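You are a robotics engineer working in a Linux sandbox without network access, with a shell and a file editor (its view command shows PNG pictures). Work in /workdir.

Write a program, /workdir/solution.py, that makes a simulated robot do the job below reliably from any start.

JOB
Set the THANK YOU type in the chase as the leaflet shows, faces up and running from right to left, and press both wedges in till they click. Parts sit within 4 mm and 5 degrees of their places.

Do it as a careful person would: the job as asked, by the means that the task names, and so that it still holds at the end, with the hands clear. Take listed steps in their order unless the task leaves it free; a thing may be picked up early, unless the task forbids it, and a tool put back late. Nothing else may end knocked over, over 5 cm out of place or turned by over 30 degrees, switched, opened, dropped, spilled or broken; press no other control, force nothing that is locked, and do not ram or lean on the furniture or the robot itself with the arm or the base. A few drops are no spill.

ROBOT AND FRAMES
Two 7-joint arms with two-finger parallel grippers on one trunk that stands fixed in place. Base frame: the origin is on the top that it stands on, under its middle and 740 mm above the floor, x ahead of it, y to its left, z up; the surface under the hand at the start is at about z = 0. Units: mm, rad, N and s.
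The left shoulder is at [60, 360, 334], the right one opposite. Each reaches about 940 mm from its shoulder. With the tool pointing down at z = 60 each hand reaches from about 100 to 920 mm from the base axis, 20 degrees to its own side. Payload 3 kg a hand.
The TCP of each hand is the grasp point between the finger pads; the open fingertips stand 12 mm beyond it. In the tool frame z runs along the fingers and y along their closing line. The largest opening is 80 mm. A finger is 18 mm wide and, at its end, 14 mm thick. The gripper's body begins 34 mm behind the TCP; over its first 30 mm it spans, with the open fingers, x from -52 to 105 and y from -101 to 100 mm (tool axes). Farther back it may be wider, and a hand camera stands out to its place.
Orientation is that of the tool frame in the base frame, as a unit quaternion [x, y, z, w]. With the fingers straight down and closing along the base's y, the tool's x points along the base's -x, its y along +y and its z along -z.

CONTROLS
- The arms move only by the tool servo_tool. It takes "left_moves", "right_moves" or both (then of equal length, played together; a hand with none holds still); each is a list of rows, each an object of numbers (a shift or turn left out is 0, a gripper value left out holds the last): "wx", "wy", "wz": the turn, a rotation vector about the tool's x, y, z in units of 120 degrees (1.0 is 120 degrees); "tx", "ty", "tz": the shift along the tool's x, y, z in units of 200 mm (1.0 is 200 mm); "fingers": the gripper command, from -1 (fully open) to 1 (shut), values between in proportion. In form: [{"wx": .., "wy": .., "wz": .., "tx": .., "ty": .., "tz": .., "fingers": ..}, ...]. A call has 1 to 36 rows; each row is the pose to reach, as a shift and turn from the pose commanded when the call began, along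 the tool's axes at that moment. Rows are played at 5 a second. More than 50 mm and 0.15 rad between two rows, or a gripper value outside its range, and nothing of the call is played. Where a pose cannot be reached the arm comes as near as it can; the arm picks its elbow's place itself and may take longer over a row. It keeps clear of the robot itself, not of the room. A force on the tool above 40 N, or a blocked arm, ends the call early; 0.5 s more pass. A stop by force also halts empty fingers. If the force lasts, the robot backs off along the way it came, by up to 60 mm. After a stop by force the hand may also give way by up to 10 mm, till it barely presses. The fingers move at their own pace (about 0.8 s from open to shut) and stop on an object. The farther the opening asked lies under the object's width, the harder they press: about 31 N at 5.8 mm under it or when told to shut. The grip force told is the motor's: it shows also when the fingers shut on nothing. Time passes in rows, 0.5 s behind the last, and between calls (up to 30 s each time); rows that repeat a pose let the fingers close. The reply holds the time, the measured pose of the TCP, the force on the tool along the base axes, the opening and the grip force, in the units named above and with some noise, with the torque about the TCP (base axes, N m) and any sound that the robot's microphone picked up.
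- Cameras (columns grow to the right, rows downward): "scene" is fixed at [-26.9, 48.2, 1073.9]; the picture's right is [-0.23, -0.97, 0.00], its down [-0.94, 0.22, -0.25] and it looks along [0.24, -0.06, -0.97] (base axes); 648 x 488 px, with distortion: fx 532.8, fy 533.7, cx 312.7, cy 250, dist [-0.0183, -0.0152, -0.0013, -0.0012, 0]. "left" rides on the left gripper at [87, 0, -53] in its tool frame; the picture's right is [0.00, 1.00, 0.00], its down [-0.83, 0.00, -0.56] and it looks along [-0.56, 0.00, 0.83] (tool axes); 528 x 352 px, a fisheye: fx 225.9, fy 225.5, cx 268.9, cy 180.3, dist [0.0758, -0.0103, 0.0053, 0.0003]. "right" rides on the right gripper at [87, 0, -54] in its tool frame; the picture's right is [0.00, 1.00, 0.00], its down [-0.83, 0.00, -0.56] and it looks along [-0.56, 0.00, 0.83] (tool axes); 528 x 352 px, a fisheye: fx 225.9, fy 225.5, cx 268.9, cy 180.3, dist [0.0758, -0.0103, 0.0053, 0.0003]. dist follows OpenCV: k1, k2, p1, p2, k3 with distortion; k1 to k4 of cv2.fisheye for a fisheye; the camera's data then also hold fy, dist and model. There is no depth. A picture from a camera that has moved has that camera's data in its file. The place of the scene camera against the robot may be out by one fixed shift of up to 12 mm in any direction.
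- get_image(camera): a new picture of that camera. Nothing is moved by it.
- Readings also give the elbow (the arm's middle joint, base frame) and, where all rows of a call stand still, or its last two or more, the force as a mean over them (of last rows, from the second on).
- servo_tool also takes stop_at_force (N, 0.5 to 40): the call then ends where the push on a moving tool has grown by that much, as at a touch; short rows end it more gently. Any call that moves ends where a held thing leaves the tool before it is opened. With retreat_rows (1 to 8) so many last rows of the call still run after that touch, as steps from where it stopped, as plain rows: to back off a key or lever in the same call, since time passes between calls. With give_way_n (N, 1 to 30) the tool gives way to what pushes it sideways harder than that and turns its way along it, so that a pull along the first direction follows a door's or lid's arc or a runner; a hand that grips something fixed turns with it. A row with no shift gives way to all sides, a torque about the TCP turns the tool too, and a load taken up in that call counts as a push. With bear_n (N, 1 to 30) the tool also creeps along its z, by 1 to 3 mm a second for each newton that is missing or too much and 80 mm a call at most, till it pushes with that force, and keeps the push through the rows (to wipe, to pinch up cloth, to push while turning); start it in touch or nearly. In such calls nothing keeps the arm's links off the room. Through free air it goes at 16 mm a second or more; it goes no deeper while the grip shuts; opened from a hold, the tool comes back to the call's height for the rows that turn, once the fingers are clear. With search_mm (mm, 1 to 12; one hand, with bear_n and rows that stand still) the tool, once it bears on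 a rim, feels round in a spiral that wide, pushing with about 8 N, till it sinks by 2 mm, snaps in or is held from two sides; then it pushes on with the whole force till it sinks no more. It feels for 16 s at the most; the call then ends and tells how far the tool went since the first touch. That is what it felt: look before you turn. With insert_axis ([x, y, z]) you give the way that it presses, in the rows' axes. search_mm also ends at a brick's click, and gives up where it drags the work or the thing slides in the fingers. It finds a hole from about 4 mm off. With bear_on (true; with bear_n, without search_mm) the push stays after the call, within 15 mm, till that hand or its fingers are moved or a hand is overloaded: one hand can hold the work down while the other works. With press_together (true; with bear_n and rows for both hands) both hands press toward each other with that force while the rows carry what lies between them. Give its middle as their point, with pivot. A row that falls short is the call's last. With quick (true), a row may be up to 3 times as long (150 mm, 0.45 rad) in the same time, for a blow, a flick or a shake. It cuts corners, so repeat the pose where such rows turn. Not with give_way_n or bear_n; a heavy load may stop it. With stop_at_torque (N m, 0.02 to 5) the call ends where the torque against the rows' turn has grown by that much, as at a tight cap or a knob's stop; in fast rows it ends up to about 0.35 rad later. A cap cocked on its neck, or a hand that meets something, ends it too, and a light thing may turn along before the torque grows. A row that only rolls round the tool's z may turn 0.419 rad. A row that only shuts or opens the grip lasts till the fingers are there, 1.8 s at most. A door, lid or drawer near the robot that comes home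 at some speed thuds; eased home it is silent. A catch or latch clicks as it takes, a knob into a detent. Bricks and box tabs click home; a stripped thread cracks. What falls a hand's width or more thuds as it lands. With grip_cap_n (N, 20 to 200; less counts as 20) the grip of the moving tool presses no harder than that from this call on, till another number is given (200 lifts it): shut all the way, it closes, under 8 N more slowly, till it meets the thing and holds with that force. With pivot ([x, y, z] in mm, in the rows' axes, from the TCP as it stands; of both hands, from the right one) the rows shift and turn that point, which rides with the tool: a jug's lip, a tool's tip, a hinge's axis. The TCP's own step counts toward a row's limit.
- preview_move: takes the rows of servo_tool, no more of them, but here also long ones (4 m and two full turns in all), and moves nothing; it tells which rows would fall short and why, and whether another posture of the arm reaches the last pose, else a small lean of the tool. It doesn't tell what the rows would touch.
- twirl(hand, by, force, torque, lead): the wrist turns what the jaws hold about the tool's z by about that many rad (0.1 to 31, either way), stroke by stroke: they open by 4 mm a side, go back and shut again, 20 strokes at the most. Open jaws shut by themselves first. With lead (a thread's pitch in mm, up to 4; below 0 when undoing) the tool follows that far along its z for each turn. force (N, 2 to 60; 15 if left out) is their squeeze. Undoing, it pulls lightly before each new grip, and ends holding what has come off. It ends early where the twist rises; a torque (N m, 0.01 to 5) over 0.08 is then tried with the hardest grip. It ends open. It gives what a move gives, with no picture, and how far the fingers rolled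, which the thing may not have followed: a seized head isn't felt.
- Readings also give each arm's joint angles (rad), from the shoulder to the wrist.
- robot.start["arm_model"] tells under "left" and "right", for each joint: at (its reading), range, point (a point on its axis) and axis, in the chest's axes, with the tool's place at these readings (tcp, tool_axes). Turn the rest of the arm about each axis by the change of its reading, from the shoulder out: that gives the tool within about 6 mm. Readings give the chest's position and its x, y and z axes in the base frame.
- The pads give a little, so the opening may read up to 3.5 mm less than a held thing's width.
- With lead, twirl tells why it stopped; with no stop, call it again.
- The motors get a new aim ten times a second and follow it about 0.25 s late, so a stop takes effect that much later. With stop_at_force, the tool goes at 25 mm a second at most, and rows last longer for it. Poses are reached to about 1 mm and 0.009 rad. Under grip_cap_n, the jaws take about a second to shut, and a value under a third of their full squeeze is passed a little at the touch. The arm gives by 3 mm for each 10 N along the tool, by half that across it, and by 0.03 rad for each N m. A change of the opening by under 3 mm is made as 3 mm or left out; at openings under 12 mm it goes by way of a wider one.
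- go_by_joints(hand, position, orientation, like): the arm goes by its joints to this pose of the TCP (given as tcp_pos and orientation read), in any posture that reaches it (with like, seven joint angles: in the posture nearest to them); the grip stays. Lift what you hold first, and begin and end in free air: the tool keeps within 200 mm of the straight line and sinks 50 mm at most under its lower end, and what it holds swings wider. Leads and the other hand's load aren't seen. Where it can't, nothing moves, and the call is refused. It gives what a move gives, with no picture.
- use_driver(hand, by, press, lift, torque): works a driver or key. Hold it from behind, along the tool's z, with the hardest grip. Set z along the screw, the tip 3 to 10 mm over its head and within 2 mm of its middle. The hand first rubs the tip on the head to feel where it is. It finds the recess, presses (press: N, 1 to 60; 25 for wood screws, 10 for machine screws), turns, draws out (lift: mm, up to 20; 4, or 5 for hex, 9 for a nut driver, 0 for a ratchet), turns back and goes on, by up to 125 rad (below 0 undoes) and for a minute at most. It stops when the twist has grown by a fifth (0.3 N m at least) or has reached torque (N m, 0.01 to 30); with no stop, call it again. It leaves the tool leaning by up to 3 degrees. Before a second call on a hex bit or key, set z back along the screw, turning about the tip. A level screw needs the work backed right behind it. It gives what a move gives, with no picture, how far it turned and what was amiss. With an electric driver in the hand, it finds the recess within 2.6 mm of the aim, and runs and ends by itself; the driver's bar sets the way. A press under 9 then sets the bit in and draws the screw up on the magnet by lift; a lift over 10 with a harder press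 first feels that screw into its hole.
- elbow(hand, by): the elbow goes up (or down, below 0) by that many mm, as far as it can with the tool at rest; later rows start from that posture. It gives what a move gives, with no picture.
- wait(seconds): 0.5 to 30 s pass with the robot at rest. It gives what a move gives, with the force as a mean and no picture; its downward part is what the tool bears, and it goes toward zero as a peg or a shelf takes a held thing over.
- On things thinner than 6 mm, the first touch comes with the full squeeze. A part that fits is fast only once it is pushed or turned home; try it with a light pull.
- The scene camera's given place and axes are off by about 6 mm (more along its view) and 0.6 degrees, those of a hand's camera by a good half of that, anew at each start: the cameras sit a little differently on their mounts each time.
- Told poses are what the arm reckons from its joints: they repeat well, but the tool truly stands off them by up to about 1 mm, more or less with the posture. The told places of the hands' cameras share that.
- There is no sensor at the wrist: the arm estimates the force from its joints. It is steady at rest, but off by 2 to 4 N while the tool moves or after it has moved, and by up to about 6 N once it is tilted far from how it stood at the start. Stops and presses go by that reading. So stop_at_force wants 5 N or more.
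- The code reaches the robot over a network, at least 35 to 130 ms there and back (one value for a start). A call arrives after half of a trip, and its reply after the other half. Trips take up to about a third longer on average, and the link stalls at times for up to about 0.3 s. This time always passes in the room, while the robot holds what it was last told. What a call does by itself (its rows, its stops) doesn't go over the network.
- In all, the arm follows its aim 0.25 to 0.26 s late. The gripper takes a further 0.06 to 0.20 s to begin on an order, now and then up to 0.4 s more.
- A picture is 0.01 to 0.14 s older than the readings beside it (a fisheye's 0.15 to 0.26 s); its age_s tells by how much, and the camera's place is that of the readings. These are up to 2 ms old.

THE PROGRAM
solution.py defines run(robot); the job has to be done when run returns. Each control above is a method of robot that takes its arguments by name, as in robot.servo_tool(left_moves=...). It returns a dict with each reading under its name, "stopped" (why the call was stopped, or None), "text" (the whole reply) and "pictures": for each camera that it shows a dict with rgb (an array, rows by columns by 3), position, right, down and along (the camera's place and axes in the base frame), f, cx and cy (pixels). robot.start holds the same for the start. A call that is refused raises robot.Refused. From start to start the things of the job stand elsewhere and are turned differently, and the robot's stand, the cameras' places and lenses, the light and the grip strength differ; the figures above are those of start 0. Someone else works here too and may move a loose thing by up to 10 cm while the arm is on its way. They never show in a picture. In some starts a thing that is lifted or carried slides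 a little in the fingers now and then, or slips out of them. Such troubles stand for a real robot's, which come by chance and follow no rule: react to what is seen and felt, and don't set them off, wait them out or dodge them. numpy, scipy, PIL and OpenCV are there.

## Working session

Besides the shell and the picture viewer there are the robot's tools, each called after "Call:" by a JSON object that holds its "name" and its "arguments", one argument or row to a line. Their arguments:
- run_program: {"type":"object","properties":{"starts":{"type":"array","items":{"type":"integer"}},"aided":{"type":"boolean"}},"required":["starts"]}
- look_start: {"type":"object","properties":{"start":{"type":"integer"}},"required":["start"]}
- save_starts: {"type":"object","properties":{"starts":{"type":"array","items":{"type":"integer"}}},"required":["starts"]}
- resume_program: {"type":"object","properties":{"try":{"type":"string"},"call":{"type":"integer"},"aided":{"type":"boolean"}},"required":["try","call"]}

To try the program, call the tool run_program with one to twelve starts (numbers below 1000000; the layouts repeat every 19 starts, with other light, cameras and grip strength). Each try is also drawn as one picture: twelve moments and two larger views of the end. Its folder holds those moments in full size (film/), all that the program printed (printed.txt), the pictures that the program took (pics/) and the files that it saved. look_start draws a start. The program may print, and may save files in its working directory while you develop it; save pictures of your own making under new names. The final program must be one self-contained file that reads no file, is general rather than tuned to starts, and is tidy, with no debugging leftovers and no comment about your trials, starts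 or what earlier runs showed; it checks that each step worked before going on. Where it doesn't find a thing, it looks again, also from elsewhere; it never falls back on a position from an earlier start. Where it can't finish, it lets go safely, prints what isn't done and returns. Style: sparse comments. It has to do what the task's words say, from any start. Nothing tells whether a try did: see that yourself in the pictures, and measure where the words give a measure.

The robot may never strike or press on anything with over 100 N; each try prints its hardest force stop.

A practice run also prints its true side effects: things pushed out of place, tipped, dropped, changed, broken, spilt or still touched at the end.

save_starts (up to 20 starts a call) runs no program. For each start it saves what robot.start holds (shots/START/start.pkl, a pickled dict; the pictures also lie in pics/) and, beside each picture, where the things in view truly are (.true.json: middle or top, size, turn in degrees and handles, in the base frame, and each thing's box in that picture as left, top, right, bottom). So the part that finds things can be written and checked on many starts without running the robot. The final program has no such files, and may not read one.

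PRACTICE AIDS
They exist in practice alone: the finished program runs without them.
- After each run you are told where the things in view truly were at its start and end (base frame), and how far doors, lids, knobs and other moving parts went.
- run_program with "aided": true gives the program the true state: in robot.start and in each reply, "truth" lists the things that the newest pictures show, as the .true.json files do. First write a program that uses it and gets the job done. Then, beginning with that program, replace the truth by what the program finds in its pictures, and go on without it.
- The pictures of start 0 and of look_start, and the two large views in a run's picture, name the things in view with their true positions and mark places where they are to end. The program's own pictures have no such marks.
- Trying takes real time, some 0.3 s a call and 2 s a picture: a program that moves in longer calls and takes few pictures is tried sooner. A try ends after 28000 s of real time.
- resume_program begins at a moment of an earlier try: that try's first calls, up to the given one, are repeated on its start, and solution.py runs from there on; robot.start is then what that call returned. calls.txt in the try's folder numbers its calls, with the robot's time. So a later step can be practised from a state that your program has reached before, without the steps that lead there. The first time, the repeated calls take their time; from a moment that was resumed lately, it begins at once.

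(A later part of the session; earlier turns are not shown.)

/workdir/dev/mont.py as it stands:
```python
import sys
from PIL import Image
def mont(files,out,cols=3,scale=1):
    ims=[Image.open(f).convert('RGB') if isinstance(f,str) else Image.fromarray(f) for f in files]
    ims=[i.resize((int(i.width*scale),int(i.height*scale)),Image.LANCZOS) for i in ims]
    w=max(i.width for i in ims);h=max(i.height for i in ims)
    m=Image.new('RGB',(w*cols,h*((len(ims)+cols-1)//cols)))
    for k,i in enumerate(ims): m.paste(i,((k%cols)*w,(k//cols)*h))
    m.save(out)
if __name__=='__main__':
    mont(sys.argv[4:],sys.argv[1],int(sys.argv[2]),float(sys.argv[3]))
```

```bash
cd /workdir && sed -n 381,740p dev/p4_job.py; cat dev/p8_state.py dev/p9_debug.py dev/build.sh
```

```text
        turning = sorted(((cost, h) for cost, h, below in moving_holds(shape, down)
                          if below @ down == 0 and floor_gap(shape, h, down) > 0), key=lambda pair: pair[0])
        options = []
        for yaw in range(0, 360, 45):
            R = pointing_down(0 * Z, yaw, lean).R @ hold.R.T
            points = spots[:, None] + skin @ R.T + rest_height(shape, R) * Z
            room = box_gap(points, boxes).min(1) * self.on_mat(points).all(1)
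            for spot, gap, post in zip(spots, room, box_gap(points, POST).min(1)):
                if gap > 20 and post > 50:
                    pose = Pose(spot + rest_height(shape, R) * Z, R)
                    inward = -unit(spot - arm.shoulder * [1, 1, 0]) @ (R @ hold.R)[:, 2]
                    cramped = max(0, 330 - np.linalg.norm((spot - arm.shoulder)[:2])) / 100
                    options.append((max(0, 45 - gap) / 12 + max(0, 125 - post) / 30 + cramped + inward + 1, (pose,)))

        def onward(part):
            if not turns_needed(shape, down):
                return self.plan_setting(part, boxes, setting_holds(shape)[:2])[0]
            if shape is BAR:
                return self.plan_rolling(part, boxes)[0]
            return cheapest([(cost, (a, part, h, boxes)) for cost, h in turning[:8] for a in self.arms], self.pick_cost, 9, 2)[0]

        def price(pose):
            tool = pose @ hold
            if self.clearance(tool, width_of(shape, hold) + 14, boxes) < 4:
                return np.inf, None
            cost = arm.effort(standoff(tool, load_of(shape, hold)), tool) + misgiving(tool, self.rests, 35)
            if cost < 8:
                cost += max(0, onward(Part(shape, pose)) - 2.5)
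            return cost, pose

        return cheapest(sorted(options, key=lambda o: o[0])[:120], price, 12, 1.2)

    def plan_moving(self, part, limit=16):
        boxes, known = self.boxes(part), {}

        def price(arm, hold, down):
            cost, opening = self.pick_cost(arm, part, hold, boxes)
            if cost > 12:
                return np.inf, None
            key = arm, tuple(down), round(hold.R[:, 0] @ down, 2), round(hold.p @ down / 2)
            if key not in known:
                known[key] = self.plan_resting(arm, part.shape, hold, down, part) + (hold,)
            rest_cost, rest, other = known[key]
            if not rest:
                return np.inf, None
            return cost + rest_cost, (arm, hold, opening, Pose(rest.p, rest.R @ other.R @ hold.R.T))

        return cheapest([(cost, (arm, hold, down)) for cost, hold, down in moving_holds(part.shape, underside(part.pose.R))
                         for arm in self.arms], price, limit, 4)

    # handling

    def pick(self, part, arm, hold, opening):
        shape, load = part.shape, load_of(part.shape, hold)
        tool = part.pose @ hold
        self.failed.append(tool)
        self.go(arm, standoff(tool, load), [tool])
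        views, cover = [self.look()], self.tall + self.boxes(part)
        seen = Part(shape, fit(shape, part.pose, views, cover, (5, 3, 2, 1.5), FLAT), views, cover)
        print('      pre-grasp', seen.pose.offset_from(part.pose)[[0, 1, 5]], '%.2f %.2f' % (seen.share, seen.sharp))  # DEBUG
        if not seen.sure:
            seen = Part(shape, part.pose, views, cover)
        if not seen.sure and seen.share < 0.5:
            self.failed.pop()
            raise Setback('the %s is not where it was' % shape.name)
        tool = seen.pose @ hold
        above = standoff(tool, load)
        arm.move(above, hold=2, opening=opening)
        arm.move(tool + 20 * way_out(tool), tool, step=(5, 2.2), stop_at_force=8)
        if np.linalg.norm(arm.pose.p - tool.p) > 2.5:
            raise Setback('the fingers met something on the way to the %s' % shape.name)
        hold = seen.pose.inv() @ arm.pose
        arm.grip(0)
        if abs(arm.opening + 1.2 - width_of(shape, hold)) > (1.7 if shape is BAR else 5):
            arm.grip(opening)
            raise Setback('the grip on the %s is %.1f mm wide' % (shape.name, arm.opening))
        self.loose.remove(part)
        self.dropped = [other for other in self.dropped if other is not shape]
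        self.carried, self.origin = Part(shape, hold.inv()), seen.pose
        self.grip_width, arm.hull = arm.opening, np.vstack([HAND_HULL, load])
        arm.move(tool + 12 * way_out(tool), above, step=(5, 16))
        self.check_grip()

    def check_grip(self):
        if self.arm.opening < self.grip_width - 4:
            raise Setback('the %s slipped out' % self.carried.shape.name)

    def measure_hold(self, view):
        """The tool's pose in the axes of the carried part, as the view shows it."""
        self.check_grip()
        shape, tool = self.carried.shape, view.tool
        first = tool @ self.carried.pose
        doubt = (0.5, 0.3, 3, 0.3, 2, 0.3)
        tries = [Part(shape, fit(shape, first + drop * tool.R[:, 2], [view], (), (9, 6, 4, 3, 2, 1.5), doubt, tool.R),
                      [view]) for drop in (0, 5)]
        seen = Part(shape.body, tries[int(tries[1].merit > 1.3 * abs(tries[0].merit))].pose, [view])
        print('      in hand', (tool.inv() @ seen.pose).offset_from(self.carried.pose), '%.2f %.2f' % (seen.share, seen.sharp))  # DEBUG
        if seen.share < (0.45 if shape.plain else 0.75):
            raise Setback('the %s lies askew in the fingers' % shape.name)
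        self.carried.pose = tool.inv() @ seen.pose
        return self.carried.pose.inv()

    def release(self, gap):
        """Lets go and backs out; returns the part as it should now lie."""
        arm, part = self.arm, Part(self.carried.shape, self.arm.pose @ self.carried.pose)
        self.check_grip()
        arm.grip(self.grip_width + 1.2 + 2 * gap)
        self.carried, arm.hull = None, HAND_HULL
        self.back_out()
        return part

    def back_out(self):
        arm = self.arm
        tool = arm.aim
        if tool(arm.hull)[:, 2].min() < CARRY - 5:
            arm.move(tool + 20 * way_out(tool), standoff(tool, arm.hull) + 8 * way_out(tool), step=(6, 16))
        if not self.carried and arm.opening < 75:
            arm.grip(80)

    def put_down(self, rest):
        arm, shape, hold = self.arm, self.carried.shape, self.carried.pose.inv()
        tool = rest @ hold
        self.rests.append(tool)
        self.go(arm, standoff(tool, load_of(shape, hold)), [tool])
        view = self.look()
        try:
            tool = rest @ self.measure_hold(view)
        except Setback:
            self.check_grip()
        arm.move(tool + 14 * way_out(tool), tool + -0.7 * Z, step=(5, 2), stop_at_force=7)
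        print('      put down', arm.pose.p - tool.p, arm.reply['stopped'])  # DEBUG
        self.loose.append(self.release(6))

    def seat(self, index):
        arm, shape, hold = self.arm, self.carried.shape, self.carried.pose.inv()
        tool = self.chase @ SLOTS[index][1] @ hold
        first = self.chase @ seating(index, hold)[0][0] @ hold
        self.go(arm, standoff(tool, load_of(shape, hold)), [first, tool])
        self.check_grip()
        arm.move(first + 8 * Z, step=10)
        view = self.look()
        hold = self.measure_hold(view)
        chase = self.refit_chase([view], placed(shape, view.tool @ hold.inv()))
        poses, steps = seating(index, hold)
        tools, clicks = [chase @ pose @ hold for pose in poses], arm.clicks
        arm.move(*tools, step=steps, stop_at_force=8)
        short = (arm.pose.p - tools[-1].p) @ chase.R
        print('      seat', short, arm.reply['stopped'], arm.force)  # DEBUG
        if shape is WEDGE and short[2] < 12:
            search = {'search_mm': 4} if short[2] > 5 else {}
            arm.move(arm.aim, hold=14, bear_n=28, insert_axis=(-Z @ arm.aim.R).tolist(), **search)
            short = (arm.pose.p - tools[-1].p) @ chase.R
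            print('      pressed', short, arm.reply['stopped'], arm.force)  # DEBUG
            if arm.clicks > clicks:
                self.clicked.add(index)
        if short[2] > 3:
            raise Setback('the %s did not go down into its place' % shape.name)
        self.release(3)
        views = [self.look()]
        chase = self.refit_chase(views, placed(shape, self.chase @ SLOTS[index][1]))
        if not self.sits(index, views, chase):
            self.dropped.append(shape)
            raise Setback('the %s does not sit in its place' % shape.name)
        self.seated.add(index)
        self.failed, self.rests = [], []

    def press(self, index):
        """Presses a wedge that stands in its place home with the shut fingers."""
        top = self.chase(SLOTS[index][1](17 * Z)) + TIP * Z
        heading = self.chase.offset_from(Pose())[5]
        options = [(0, (arm, pointing_down(top, heading + yaw))) for arm in self.arms for yaw in (0, 180)]
        _, choice = cheapest(options, lambda arm, tool: (arm.effort(tool + 40 * Z, tool), (arm, tool)))
        if not choice:
            raise Setback('the wedge is out of reach')
        arm, tool = choice
        self.go(arm, tool + 40 * Z, [tool])
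        clicks = arm.clicks
        arm.grip(0)
        arm.move(tool + 18 * Z, tool, step=(5, 1.5), stop_at_force=6)
        arm.move(arm.aim, hold=14, bear_n=30)
        if arm.clicks == clicks and not arm.reply['stopped']:
            arm.move(arm.aim + -10 * Z, step=1, hold=3)
        if arm.clicks == clicks:
            raise Setback('the wedge did not click')
        self.clicked.add(index)
        self.back_out()

    def sits(self, index, views, chase, strict=False):
        """Whether the views show a place's part in it; before the wedges are in, it may still lie a little loose."""
        shape, slot = SLOTS[index]
        cover = placed(CHASE, chase) + [b for i in self.seated - {index} for b in placed(SLOTS[i][0], chase @ SLOTS[i][1])]
        proud = 6 if shape is WEDGE and not strict else 0
        seen = max((Part(shape, fit(shape, chase @ (slot + shift), views, cover, (5, 3, 2, 1.5), (5, 5, 1 + proud, 1.5, 1.5, 5)), views, cover)
                    for shift in {(0, 0, 0), (0, 0, proud), (-4 * (shape is BAR), 0, 0)}), key=lambda part: part.merit)
        error = (chase.inv() @ seen.pose).offset_from(slot)
        print('      sits', shape.name, error, '%.2f %.2f %.2f' % (seen.share, seen.sharp, seen.like))  # DEBUG
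        limits = (3.5, 3.5, 3, 4.5, 4.5, 4.5) if strict else (6.5, 4, 3 + 2 * proud, 6, 6, 6)
        return seen.share > 0.3 and seen.sharp > 0.25 and (np.abs(error) < limits).all()

    def audit(self):
        """Looks the chase over: what has fallen into it, and whether all that was set still sits in its place."""
        arm = self.arms[1]
        stations = [(arm, pointing_down(self.chase((x, y, 105)), yaw, lean))
                    for x, y, yaw, lean in ((20, -45, 0, 20), (20, 45, 0, 20), (0, 20, 90, 15), (-40, 0, 170, 10))]
        views = self.look_from(stations)
        if len(views) < 2:
            raise Setback('the chase could not be looked over')
        try:
            chase = self.refit_chase(views)
        except Setback:
            self.find_fixtures()
            chase = self.refit_chase(views)
        complete = len(self.clicked) == 2
        for index in range(min(max(self.seated, default=-1) + 2, len(SLOTS))):
            if self.sits(index, views, chase, complete):
                self.seated.add(index)
            else:
                self.seated.discard(index)
                self.clicked.discard(index)
        self.loose = [part for part in self.loose if not any(part.overlaps(other) for other in self.in_chase())]
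        self.update(views, self.chase.p, 150)
        self.audited = True
        report(self, 'audit')  # DEBUG

    def roll_over(self, bar, arm, tools):
        """Tips a bar from its narrow side onto its wide one."""
        boxes = self.boxes(bar)
        self.go(arm, tools[0] + 50 * Z, tools[:1])
        views = [self.look()]
        shift = (fit(BAR, bar.pose, views, self.tall + boxes, (5, 3, 2, 1.5), FLAT).p - bar.pose.p) * [1, 1, 0]
        if judge(BAR, bar.pose + shift, views, self.tall + boxes)[1] < 0.5:
            raise Setback('the bar is not where it was')
        print('      roll', shift)  # DEBUG
        arm.grip(40)
        arm.move(tools[0] + shift + 8 * Z, *[tool + shift for tool in tools], step=[5] + [1.6] * len(tools), stop_at_force=22)
        self.back_out()
        bar.pose = bar.pose + 4 * unit(tools[-1].p - tools[0].p) * [1, 1, 0]

    def advance(self, index):
        """Brings the part for a place one step nearer to it."""
        strays = [part for part in self.loose if box_gap(part.pose.p, placed(CHASE, self.chase)) < 25
                  and (np.abs(self.chase.inv()(part.pose.p)[:2]) < OUTER).all()]
        part = self.inspect(min(strays, key=lambda p: p.pose.p @ (1, -0.2, -3))) if strays else self.fetch(SLOTS[index][0])
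        if not part:
            return
        shape, boxes = part.shape, self.boxes(part)
        upright = not turns_needed(shape, underside(part.pose.R))
        if shape is BAR and not upright and self.on_mat(part.pose.p + [[20, 0, 0], [-20, 0, 0]]).any():
            rolling = self.plan_rolling(part, boxes)[1]
            if rolling:
                return self.roll_over(part, *rolling)
        due = upright and shape is SLOTS[index][0] and len(strays) < 2
        cost, setting = self.plan_setting(part, boxes, setting_holds(shape)) if due else (14, None)
        awkward = not setting or cost > 4 and not self.rests
        moving = self.plan_moving(part, cost + 2.5 if setting else 22)[1] if awkward else None
        print('   ', shape.name, 'set %.1f' % cost, 'move' if moving else '')  # DEBUG
        if moving:
            self.pick(part, *moving[:3])
            self.put_down(moving[3])
        elif setting:
            part.pose = setting[3]
            self.pick(part, *setting[:3])
            self.seat(index)
        else:
            self.make_room(part)

    def make_room(self, part):
        others = sorted((p for p in self.loose if p is not part), key=lambda p: box_gap(part.pose.p, p.boxes()))
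        for other in others[:3]:
            other = self.inspect(other) if box_gap(part.pose.p, other.boxes()) < 70 else None
            moving = other and self.plan_moving(other)[1]
            if moving:
                self.pick(other, *moving[:3])
                return self.put_down(moving[3])
        self.failed, self.rests = [], []
        raise Setback('there is no way to take the %s' % part.shape.name)

    def recover(self):
        """Gets the hand clear and empty after a setback, and looks for what it has lost."""
        arm, place = self.arm, self.arm.pose.p
        lost = self.carried and arm.opening < self.grip_width - 4
        if lost:
            self.dropped.append(self.carried.shape)
            self.carried, arm.hull = None, HAND_HULL
        if np.linalg.norm((place - self.chase.p)[:2]) < 170:
            self.audited = False
        self.back_out()
        if lost:
            self.look_round(place)
        elif self.carried:
            shape, hold = self.carried.shape, self.carried.pose.inv()
            rest = self.plan_resting(arm, shape, hold, underside((arm.pose @ self.carried.pose).R), None)[1]
            self.put_down(rest or self.origin)

    def prepare(self):
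        if RESUME: return resume(self)  # DEBUG
        for arm in self.arms:
            arm.move(Pose((400, arm.pose.p[1], 330), arm.pose.R))
        self.find_fixtures()
        for arm in self.arms[::-1]:
            self.calibrate(arm)
        self.survey()

    def step(self):
        """Does the next thing that is due; returns False when there is none."""
        if self.chase is None or self.mat is None:
            self.prepare()
        unpressed = [i for i in self.seated - self.clicked if SLOTS[i][0] is WEDGE]
        if not self.audited:
            self.audit()
        elif unpressed:
            self.press(unpressed[0])
        elif len(self.seated) < len(SLOTS):
            self.advance(min(set(range(len(SLOTS))) - self.seated))
        else:
            self.audit()
            return len(self.seated) < len(SLOTS)
        return True

    def run(self):
        setbacks, troubled = 0, False
        for _ in range(120):
            try:
                if troubled and self.mat:
                    self.recover()
                troubled = False
                if setbacks > 12 or not self.step():
                    break
            except (Setback, self.robot.Refused) as setback:
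                print('Setback:', setback)
                setbacks, troubled = setbacks + 1, True
                if setbacks > 16:
                    break
        self.withdraw()
        for index, (shape, _) in enumerate(SLOTS):
            if index not in self.seated:
                print('Not done: the %s is not set.' % shape.name)
            elif shape is WEDGE and index not in self.clicked:
                print('Not done: a wedge has not clicked.')

    def withdraw(self):
        """Sets down whatever is still in the hand and takes both arms clear."""
        try:
            if self.carried:
                self.arm.move(self.arm.aim + -self.arm.aim.p[2] * Z, step=10, stop_at_force=7)
                self.grip_width = self.arm.opening
                self.release(6)
            for arm in self.arms:
                arm.park()
        except (Setback, self.robot.Refused) as setback:
            print('The arms are not parked:', setback)


def run(robot):
    job = Job(robot)
    try:
        job.run()
    finally:
        finish(job)  # DEBUG

RESUME = None


import pickle
np.set_printoptions(precision=1, suppress=True, linewidth=200)
LOG, TRUTH, T0 = [], {}, time.process_time()
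_print = print
def print(*a):
    line = ' '.join(map(str, a))
    with open('trace.txt', 'a') as f: f.write('[%d] %s\n' % (len(LOG), line))
    if not line.startswith(('  ', 'Not done', 'other p', 'refused')): _print('[%d]' % len(LOG), line[:160])
def record(job, view, reply):
    if len(LOG) > 210: raise SystemError('too long')
    pic = dict(view.picture); pic['rgb'] = cv2.imencode('.jpg', pic['rgb'], [cv2.IMWRITE_JPEG_QUALITY, 97, cv2.IMWRITE_JPEG_SAMPLING_FACTOR, 0x111111])[1]
    a = job.arm; t = lambda P: P and (P.p, P.R)
    LOG.append(dict(side=a.side, pic=pic, truth=reply.get('truth') or [], tool=t(a.pose), q=a.q, opening=a.opening, mount=t(a.mount), chase=t(job.chase),
        tall=[(t(p), h) for p, h in job.tall], loose=[(p.shape.name, t(p.pose)) for p in job.loose], seated={i: t(SLOTS[i][1]) for i in job.seated},
        carried=job.carried and (job.carried.shape.name, t(job.carried.pose))))
def report(job, what, part=None, n=0):
    if part:
        T = [t for l in LOG[-n:] for t in l['truth']]; text = ''
        if T:
            t = min(T, key=lambda t: np.linalg.norm(part.pose.p - t['centre']))
            text = '| true %s %s yaw %d tilt %d' % (t['name'], part.pose.p - t['centre'], t['yaw'], t['tilt'])
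        R = part.pose.R
        print('    seen', part.shape.name, part.pose.p, 'yaw %d tilt %d' % (np.degrees(np.arctan2(-R[1, 1], -R[0, 1])), angle_between(R[:, 2], Z)), '%.2f %.2f' % (part.share, part.sharp),
              'rival %.2f' % (part.rivals[0].merit / part.merit) if part.rivals else '', n, text)
    else:
        print('  ' + what, sorted(job.seated), ' '.join('%s(%d,%d)' % (p.shape.name, *p.pose.p[:2]) for p in job.loose))
def finish(job):
    pickle.dump(LOG, open('log.pkl', 'wb'))
    print('end: seated %d clicked %d time %d cpu %d' % (len(job.seated), len(job.clicked), job.arm.reply['time'], time.process_time() - T0))
def resume(job):
    P = lambda t: Pose(*t)
    job.chase, job.tall = P(RESUME['chase']), [(P(p), np.array(h)) for p, h in RESUME['tall']]
    job.seated = set(RESUME['seated'])
    for a in job.arms: a.mount = P(RESUME[a.side])
    job.arm = job.arms[RESUME['side'] == 'right']
    job.back_out()
    job.survey()
cd /workdir; [ "$1" = r ] || printf '\nRESUME = None\n' > dev/p8_state.py
cat dev/p0_head.py dev/p1_arm.py dev/p2_shapes.py dev/p3_vision.py dev/p4_job.py dev/p8_state.py dev/p9_debug.py > solution.py; python3 -c "import solution" && wc -l solution.py
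```

```bash
cd /workdir && ls runs | tail -30; ls dev; cat dev/rl.py; cat dev/sim.py; cat dev/t23.py
```

```text
015_start0
015_start2
016_start0
016_start1
017_start0
018_start0
019_start15
019_start2
019_start6
019_start8
020_start6
021_start6
022_start6
023_start10
023_start11
023_start13
023_start14
024_start13
025_start12
025_start16
025_start17
025_start18
025_start25
025_start3
025_start32
025_start33
025_start4
025_start5
025_start7
025_start9
base0.py
base1.py
base2.py
build.sh
cal.pkl
data.py
glyph_avg.pkl
glyphs.pkl
he0.npy
kin0.py
lib.py
mont.py
p0_head.py
p1_arm.py
p2_shapes.py
p3_vision.py
p4_job.py
p8_state.py
p9_debug.py
resume.py
rl.py
sim.py
t1.py
t10.py
t11.py
t12.py
t13.py
t14.py
t15.py
t16.py
t17.py
t18.py
t19.py
t2.py
t20.py
t21.py
t22.py
t23.py
t24.py
t3.py
t4.py
t5.py
t6.py
t7.py
t8.py
t9.py
vis0.py
x1.py
x2.py
x3.py
x4.py
import sys,os,pickle,glob; sys.path.insert(0,'dev')
exec(''.join(open(f'dev/{f}.py').read() for f in ('p0_head','p1_arm','p2_shapes','p3_vision','p4_job')))
from mont import mont
np.set_printoptions(precision=2,suppress=True,linewidth=200)
src=open('dev/lib.py').read(); exec(src[src.index('def draw'):])
SH={s.name:s for s in BLOCKS+[BAR,WEDGE]}
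def rlog(run):
    return pickle.load(open(sorted(glob.glob(f'runs/*{run}/log.pkl'))[-1],'rb'))
def V(l):
    pic=dict(l['pic']); pic['rgb']=cv2.imdecode(pic['rgb'],cv2.IMREAD_COLOR)
    return View(pic,Pose(*l['tool']),l['opening'],Pose(*l['mount']))
def items(l):
    ch=Pose(*l['chase']); out=[]
    if l['carried']: out.append((SH[l['carried'][0]],Pose(*l['tool'])@Pose(*l['carried'][1])))
    return out+[(CHASE,ch)]+[(SH[n],Pose(*p)) for n,p in l['loose']]+[(SLOTS[i][0],ch@Pose(*p)) for i,p in l['seated'].items()]
if __name__=='__main__' and sys.argv[0].endswith('rl.py'):
    log=rlog(sys.argv[1]); scale=float(sys.argv[2]); ims=[]
    for a in sys.argv[3:]:
        l=log[int(a.strip('p'))-1]; v=V(l); ims.append(draw(v,[] if 'p' in a else items(l),scale))
    mont(ims,'pics/b.png',max(1,int(1600/528/scale)) if len(ims)>1 else 1,1)
exec(open('dev/rl.py').read())
class Rb: pass
def mkjob(run,n):
    """job state as at picture n"""
    log=rlog(run); l=log[n-1]
    rb=Rb(); rb.start=pickle.load(open('shots/2/start.pkl','rb')); job=Job(rb)
    job.chase=Pose(*l['chase']); job.tall=[(Pose(*p),h) for p,h in l['tall']]; job.seated=set(l['seated'])
    job.loose=[Part(SH[nm],Pose(*p)) for nm,p in l['loose']]
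    first=next(i for i,x in enumerate(log) if x['loose'])
    views=[V(x) for x in log[max(0,first-14):first]]
    grid, green = plan_view(views, job.chase.p, 320, 0, slice(MAT, None), job.tall)
    job.mat = grid, ndimage.minimum_filter(ndimage.gaussian_filter(green, 1.5), 3) > 0.5
    for a in job.arms:
        a.q=PARKED.copy()
        if a.side==l['side']: job.arm=a; a.q=l['q']
        a.pose=a.aim=a.tool(a.q)
    return job,log
exec(open('dev/sim.py').read())
job,log=mkjob('025_start33',141)
from PIL import Image
g=job.mat[0]; print('mat spots',g[::8,::8][job.mat[1][::8,::8]][:,:2].astype(int).tolist())
for n in (141,145):
    l=log[n-1]; job.loose=[Part(SH[nm],Pose(*p)) for nm,p in l['loose']]
    part=job.loose[0]; boxes=job.boxes(part); print(part.pose.p,part.pose.R[:,2],len(job.loose))
    rows=[]
    for cost,hold,down in moving_holds(WEDGE,underside(part.pose.R)):
        for arm in job.arms:
            c=job.pick_cost(arm,part,hold,boxes)[0]
            if c<12: rows.append((c+cost,arm,hold,down))
    for c,arm,hold,down in sorted(rows,key=lambda r:r[0])[:5]:
        t=time.time(); r=job.plan_resting(arm,WEDGE,hold,down,part); T=part.pose@hold
        print('%.1f'%c,arm.side,T.R[:,2],'turn' if down@underside(part.pose.R)<.5 else '','rest %.1f'%r[0],r[1] and (r[1].p,r[1].R[:,2]),'%.0fs'%(time.time()-t))
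```

```bash
cd /workdir && grep -v "chase \[" runs/025_start17/trace.txt | cut -c1-220 | sed -n 20,140p; ls runs/025_start17 | head
```

```text
[41]     seen N [464.2 211.2  19.5] yaw -92 tilt 0 0.69 0.59 rival 0.81 2 | true letter n block [ 0.2  0.2 -0.5] yaw -93 tilt 0
[41]     N set 0.0 
[42]       pre-grasp [-0.1 -0.4 -0.4] 0.67 0.57
[43]       in hand [-0.3  0.2 -0.8  0.  -0.9 -0. ] 1.00 0.37
[43]       seat [-0.3  0.1 -0.5] None [-2.7  0.9  3.6]
[44]       sits N [-0.5  1.4  0.3  0.  -0.4  1.7] 0.65 0.56 0.76
[46]     seen K [174.2 275.   11.5] yaw 119 tilt 0 0.85 0.49 rival 0.38 2 | true letter k block [ 0.2  0.  -0.5] yaw 119 tilt 0
[46]     K set 9.0 move
[47]       pre-grasp [ 0.4  0.4 -1. ] 0.73 0.64
[48]       in hand [-0.3  0.2 -0.9  0.1  2.  -0. ] 0.00 0.85
[48]       put down [0.2 0.1 1.2] stopped in row 19 (left hand): the force on the tool changed by as much as was asked; the commanded pose now lies on the row's line, as far along as the tool got
[50]     seen K [ 180.8 -229.    12.6] yaw -134 tilt 0 0.78 0.66 rival 0.36 2 | true letter k block [-0.2 -0.   0.6] yaw -136 tilt 0
[50]     K set 1.7 
[51]       pre-grasp [-0.2  0.  -0. ] 0.75 0.63
[52]       in hand [-0.1  0.4 -0.5  0.  -1.   0. ] 1.00 0.42
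[52]       seat [-0.1 -0.3  0.1] None [-3.5 -0.6  1.4]
[53]       sits K [-0.2  1.3  0.6 -0.8 -0.3 -0. ] 0.69 0.57 0.81
[55]     seen bar [ 407.4 -282.3   15.5] yaw 81 tilt 0 0.84 0.73 rival 0.83 2 | true spacer bar [ 1.4  6.7 -0.5] yaw -99 tilt 0
[55]     bar set 0.9 
[56]       pre-grasp [-1.1 -3.5 -0.1] 1.00 0.64
[57]       in hand [ 0.3 -0.  -1.9 -0.  -0.2 -0.2] 0.58 0.43
[57]       seat [-0.5  0.1 -0. ] None [-2.4 -0.2  3.1]
[58]       sits bar [-2.5  0.4  0.9  1.6  0.1  0.2] 0.40 0.46 0.70
[60]     seen heart [352.8 194.9  19.5] yaw -89 tilt 0 0.72 0.77 rival 0.38 2 | true heart ornament [-0.2 -0.1 -0.5] yaw -91 tilt 0
[60]     heart set 0.9 
[61]       pre-grasp [ 0.2 -0.5 -0.3] 0.60 0.80
[62]       in hand [0.3 0.4 1.2 0.  0.3 0.1] 0.95 0.37
[62]       seat [ 0.1 -0.1  1.1] stopped in row 17 (left hand): the force on the tool changed by as much as was asked; the commanded pose now lies on the row's line, as far along as the tool got [-1.2 -0.1  4.3]
[63]       sits heart [-0.8  0.4  0.5  0.2  0.1 -1.1] 0.52 0.52 0.70
[65]     seen Y [448.8 265.6  19.5] yaw -37 tilt 0 0.72 0.61 rival 0.69 2 | true letter y block [-0.2 -0.4 -0.5] yaw -39 tilt 0
[65]     Y set 0.0 
[66]       pre-grasp [ 0.7 -0.2 -0.7] 0.83 0.62
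[67]       in hand [-0.  -0.2  1.3  0.  -1.3 -0.1] 1.00 0.36
[67]       seat [-6.8  4.7  3. ] stopped in row 13 (left hand): the force on the tool changed by as much as was asked; the commanded pose now lies on the row's line, as far along as the tool got [-1.9  0.6  6.4]
[67] Setback: the Y did not go down into its place
[68]       in hand [-0.4  0.   2.5 -0.   1.2 -0. ] 1.00 0.86
[68]       put down [ 0.3 -0.   1.1] None
[72]       sits T [-0.2 -0.8  0.4 -3.   0.1 -1. ] 0.76 0.45 0.82
[72]       sits H [ 0.   0.2  1.  -1.2 -0.6 -0.6] 0.71 0.44 0.78
[72]       sits A [ 0.1  0.2  1.2 -0.8 -0.2 -0.4] 0.71 0.47 0.84
[72]       sits N [ 0.3  0.3  0.6 -2.7 -0.9 -0.4] 0.51 0.42 0.77
[72]       sits K [-0.   2.1  0.2 -1.1  0.8 -0.2] 0.46 0.42 0.76
[72]       sits bar [ 0.5 -0.9  2.7  1.6 -0.5 -1.2] 0.98 0.62 0.70
[72]       sits heart [-1.1  0.8  1.2 -0.4 -0.6  0.3] 0.78 0.61 0.70
[72]       sits Y [-1.3  0.1 -0.3  0.   0.3 -3.1] -0.17 0.05 0.30
[72]   audit [0, 1, 2, 3, 4, 5, 6] wedge(278,-226) flower(276,196) wedge(296,-277) U(180,183) bar(355,-320) O(410,71) Y(180,-165) bar(356,-43)
[79]     seen bar [353.8 -56.   26.4] yaw 86 tilt 24 0.64 0.30  2 | true spacer bar [-4.2 12.   5.4] yaw 90 tilt 5
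[79]     bar set 14.0 
[79] Setback: there is no way to take the bar
[83]       sits T [-0.2 -0.6  0.5 -2.3  0.2 -0.5] 0.77 0.48 0.83
[83]       sits H [-0.   0.1  0.6 -1.4 -0.4 -0.7] 0.71 0.44 0.79
[83]       sits A [ 0.2  0.2  0.6 -0.4 -0.5 -0.2] 0.72 0.48 0.84
[83]       sits N [ 0.1  0.5  1.  -1.6  0.1 -0.3] 0.56 0.42 0.79
[83]       sits K [ 0.1  2.1  0.1 -1.3  0.2 -0.3] 0.48 0.43 0.77
[83]       sits bar [-0.4  1.3  5.7  4.4 -1.2 -0.2] 0.98 0.68 0.70
[83]       sits heart [-1.2  0.7  0.9 -0.2 -0.4  0.6] 0.77 0.60 0.70
[83]       sits Y [-2.6 -2.3  0.3 -0.4 -0.5  5.5] -0.15 0.07 0.32
[83]   audit [0, 1, 2, 3, 4, 6] wedge(278,-226) flower(276,196) wedge(296,-277) U(180,183) bar(355,-320) O(411,72) Y(180,-165) bar(357,-67)
[85]     seen bar [357.5 -67.6  20.9] yaw 89 tilt 4 0.98 0.81 rival 0.63 2 | true spacer bar [-0.5  0.4 -0.1] yaw 90 tilt 5
[85]     bar set 9.0 
[85] Setback: there is no way to take the bar
[89]       sits T [-0.2 -0.5  0.7 -2.9  0.6 -0.9] 0.75 0.45 0.82
[89]       sits H [-0.1  0.3  1.3 -1.  -0.2 -0.5] 0.66 0.42 0.79
[89]       sits A [ 0.1  0.3  1.1  0.  -0.1 -0.2] 0.62 0.43 0.84
[89]       sits N [ 0.1 -0.   1.1 -3.6 -0.7 -0.7] 0.45 0.41 0.78
[89]       sits K [-0.1  1.8  0.5 -2.1  1.  -0.1] 0.45 0.39 0.76
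[89]       sits bar [-0.3 -0.8  5.8  4.4 -1.3 -0.2] 0.97 0.72 0.70
[89]       sits heart [-1.   1.   1.6  0.1 -0.6  0.6] 0.76 0.60 0.70
[89]       sits Y [-2.7 -2.2  0.5 -0.3 -0.3  6.5] -0.12 0.06 0.35
[89]   audit [0, 1, 2, 3, 4, 6] wedge(278,-226) flower(276,196) wedge(296,-277) U(180,183) bar(355,-320) O(411,72) Y(180,-165) bar(357,-68)
[91]     seen bar [357.5 -67.5  20.7] yaw -90 tilt 4 0.99 0.78 rival 0.68 2 | true spacer bar [-0.5  0.5 -0.3] yaw 90 tilt 5
[91]     bar set 9.0 
[91] Setback: there is no way to take the bar
[95]       sits T [-0.2 -0.4  0.6 -1.7  0.  -0.5] 0.76 0.43 0.83
[95]       sits H [ 0.1  0.3  0.5 -0.7 -1.2 -0.1] 0.65 0.42 0.77
[95]       sits A [ 0.1  0.5  0.8  0.1 -0.8 -0.3] 0.62 0.43 0.85
[95]       sits N [-0.2  0.1  0.9 -2.9  0.4 -0.3] 0.46 0.39 0.79
[95]       sits K [-0.2  1.8  0.6 -1.8  1.1 -0. ] 0.45 0.38 0.76
[95]       sits bar [-0.5  1.6  5.1  4.1 -1.4 -0.2] 0.98 0.70 0.70
[95]       sits heart [-1.3  0.8  1.1 -0.8 -0.6  0.5] 0.77 0.60 0.70
[95]       sits Y [-1.4 -0.4 -0.5  0.1  0.2 -0.7] -0.16 0.06 0.32
[95]   audit [0, 1, 2, 3, 4, 6] wedge(278,-227) flower(276,196) wedge(296,-277) U(180,183) bar(355,-320) O(411,72) Y(180,-165) bar(357,-67) O(400,56)
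[97]     seen bar [357.4 -67.7  20.7] yaw -90 tilt 4 0.98 0.77 rival 0.72 2 | true spacer bar [-0.6  0.3 -0.3] yaw 90 tilt 5
[97]     bar set 9.0 
[97] Setback: there is no way to take the bar
[101]       sits T [-0.3 -0.5  0.8 -2.2  0.4 -0.9] 0.75 0.43 0.82
[101]       sits H [-0.1  0.2  1.1 -0.8 -0.5 -0.5] 0.66 0.42 0.78
[101]       sits A [ 0.1  0.3  1.1 -0.3 -0.3 -0.6] 0.62 0.44 0.84
[101]       sits N [ 0.2  0.1  0.5 -3.5 -0.3 -0.4] 0.44 0.43 0.77
[101]       sits K [-0.2  1.7  0.5 -2.2  1.3 -0.4] 0.45 0.39 0.76
[101]       sits bar [-0.4 -0.8  5.8  4.3 -1.4 -0.3] 0.97 0.72 0.70
[101]       sits heart [-1.1  0.9  1.5 -0.4 -0.7  0.3] 0.77 0.60 0.70
[101]       sits Y [-2.6 -1.8  0.1 -0.3 -0.3  5. ] -0.15 0.06 0.32
[101]   audit [0, 1, 2, 3, 4, 6] wedge(278,-226) flower(276,196) wedge(296,-277) U(180,183) bar(355,-320) O(410,72) Y(180,-165) bar(357,-67) O(400,56)
[103]     seen bar [357.5 -67.5  20.7] yaw -90 tilt 4 0.98 0.76 rival 0.76 2 | true spacer bar [-0.5  0.5 -0.3] yaw 90 tilt 5
[103]     bar set 9.0 
[103] Setback: there is no way to take the bar
[107]       sits T [-0.1 -0.6  0.4 -2.4  0.1 -0.5] 0.75 0.43 0.82
[107]       sits H [ 0.1  0.3  0.8 -0.6 -1.  -0.2] 0.66 0.42 0.78
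[107]       sits A [ 0.1  0.5  0.8  0.6 -0.7 -0.4] 0.61 0.43 0.84
[107]       sits N [ 0.2  0.3  0.4 -2.9 -0.4 -0.8] 0.44 0.41 0.77
[107]       sits K [-0.1  1.8  0.4 -1.9  0.9 -0.1] 0.44 0.40 0.76
[107]       sits bar [-0.4 -1.2  5.   4.2 -1.6 -0.2] 0.97 0.71 0.70
[107]       sits heart [-1.2  0.7  1.1 -0.7 -0.7  0.2] 0.77 0.61 0.70
[107]       sits Y [-1.5  0.9 -0.4  0.  -0.1 -5.5] -0.21 0.05 0.25
[107]   audit [0, 1, 2, 3, 4, 6] wedge(278,-226) flower(276,196) wedge(296,-277) U(180,183) bar(355,-320) O(411,72) Y(180,-165) bar(357,-68) O(400,56)
[109]     seen bar [357.3 -67.4  20.8] yaw -90 tilt 4 0.98 0.78 rival 0.74 2 | true spacer bar [-0.7  0.6 -0.2] yaw 90 tilt 5
[109]     bar set 9.0 
[109] Setback: there is no way to take the bar
[113]       sits T [-0.1 -0.7  0.5 -2.5 -0.2 -0.8] 0.75 0.44 0.83
[113]       sits H [ 0.1  0.3  1.  -0.2 -0.9 -0.3] 0.66 0.43 0.79
[113]       sits A [ 0.1  0.2  0.8 -0.6 -0.4 -0.4] 0.63 0.44 0.85
[113]       sits N [-0.   0.4  1.2 -1.7  0.1 -0.8] 0.46 0.41 0.78
[113]       sits K [-0.   1.6  0.7 -2.1  0.1 -0.8] 0.47 0.38 0.77
[113]       sits bar [-0.3 -0.9  5.6  4.2 -1.1 -0.2] 0.97 0.71 0.70
[113]       sits heart [-1.2  0.8  1.2 -0.3 -0.3  0.6] 0.77 0.61 0.70
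[113]       sits Y [-1.  -0.3  0.  -0.3  0.  -1.4] -0.16 0.06 0.32
[113]   audit [0, 1, 2, 3, 4, 6] wedge(278,-226) flower(276,196) wedge(296,-277) U(180,183) bar(355,-320) O(411,72) Y(180,-165) bar(357,-67) O(400,56)
[115]     seen bar [357.5 -67.5  20.5] yaw -90 tilt 4 0.98 0.80 rival 0.64 2 | true spacer bar [-0.5  0.5 -0.5] yaw 90 tilt 5
[115]     bar set 9.0 
[115] Setback: there is no way to take the bar
calls.txt
film
film.png
log.pkl
pics
printed.txt
solution.py
trace.txt
```

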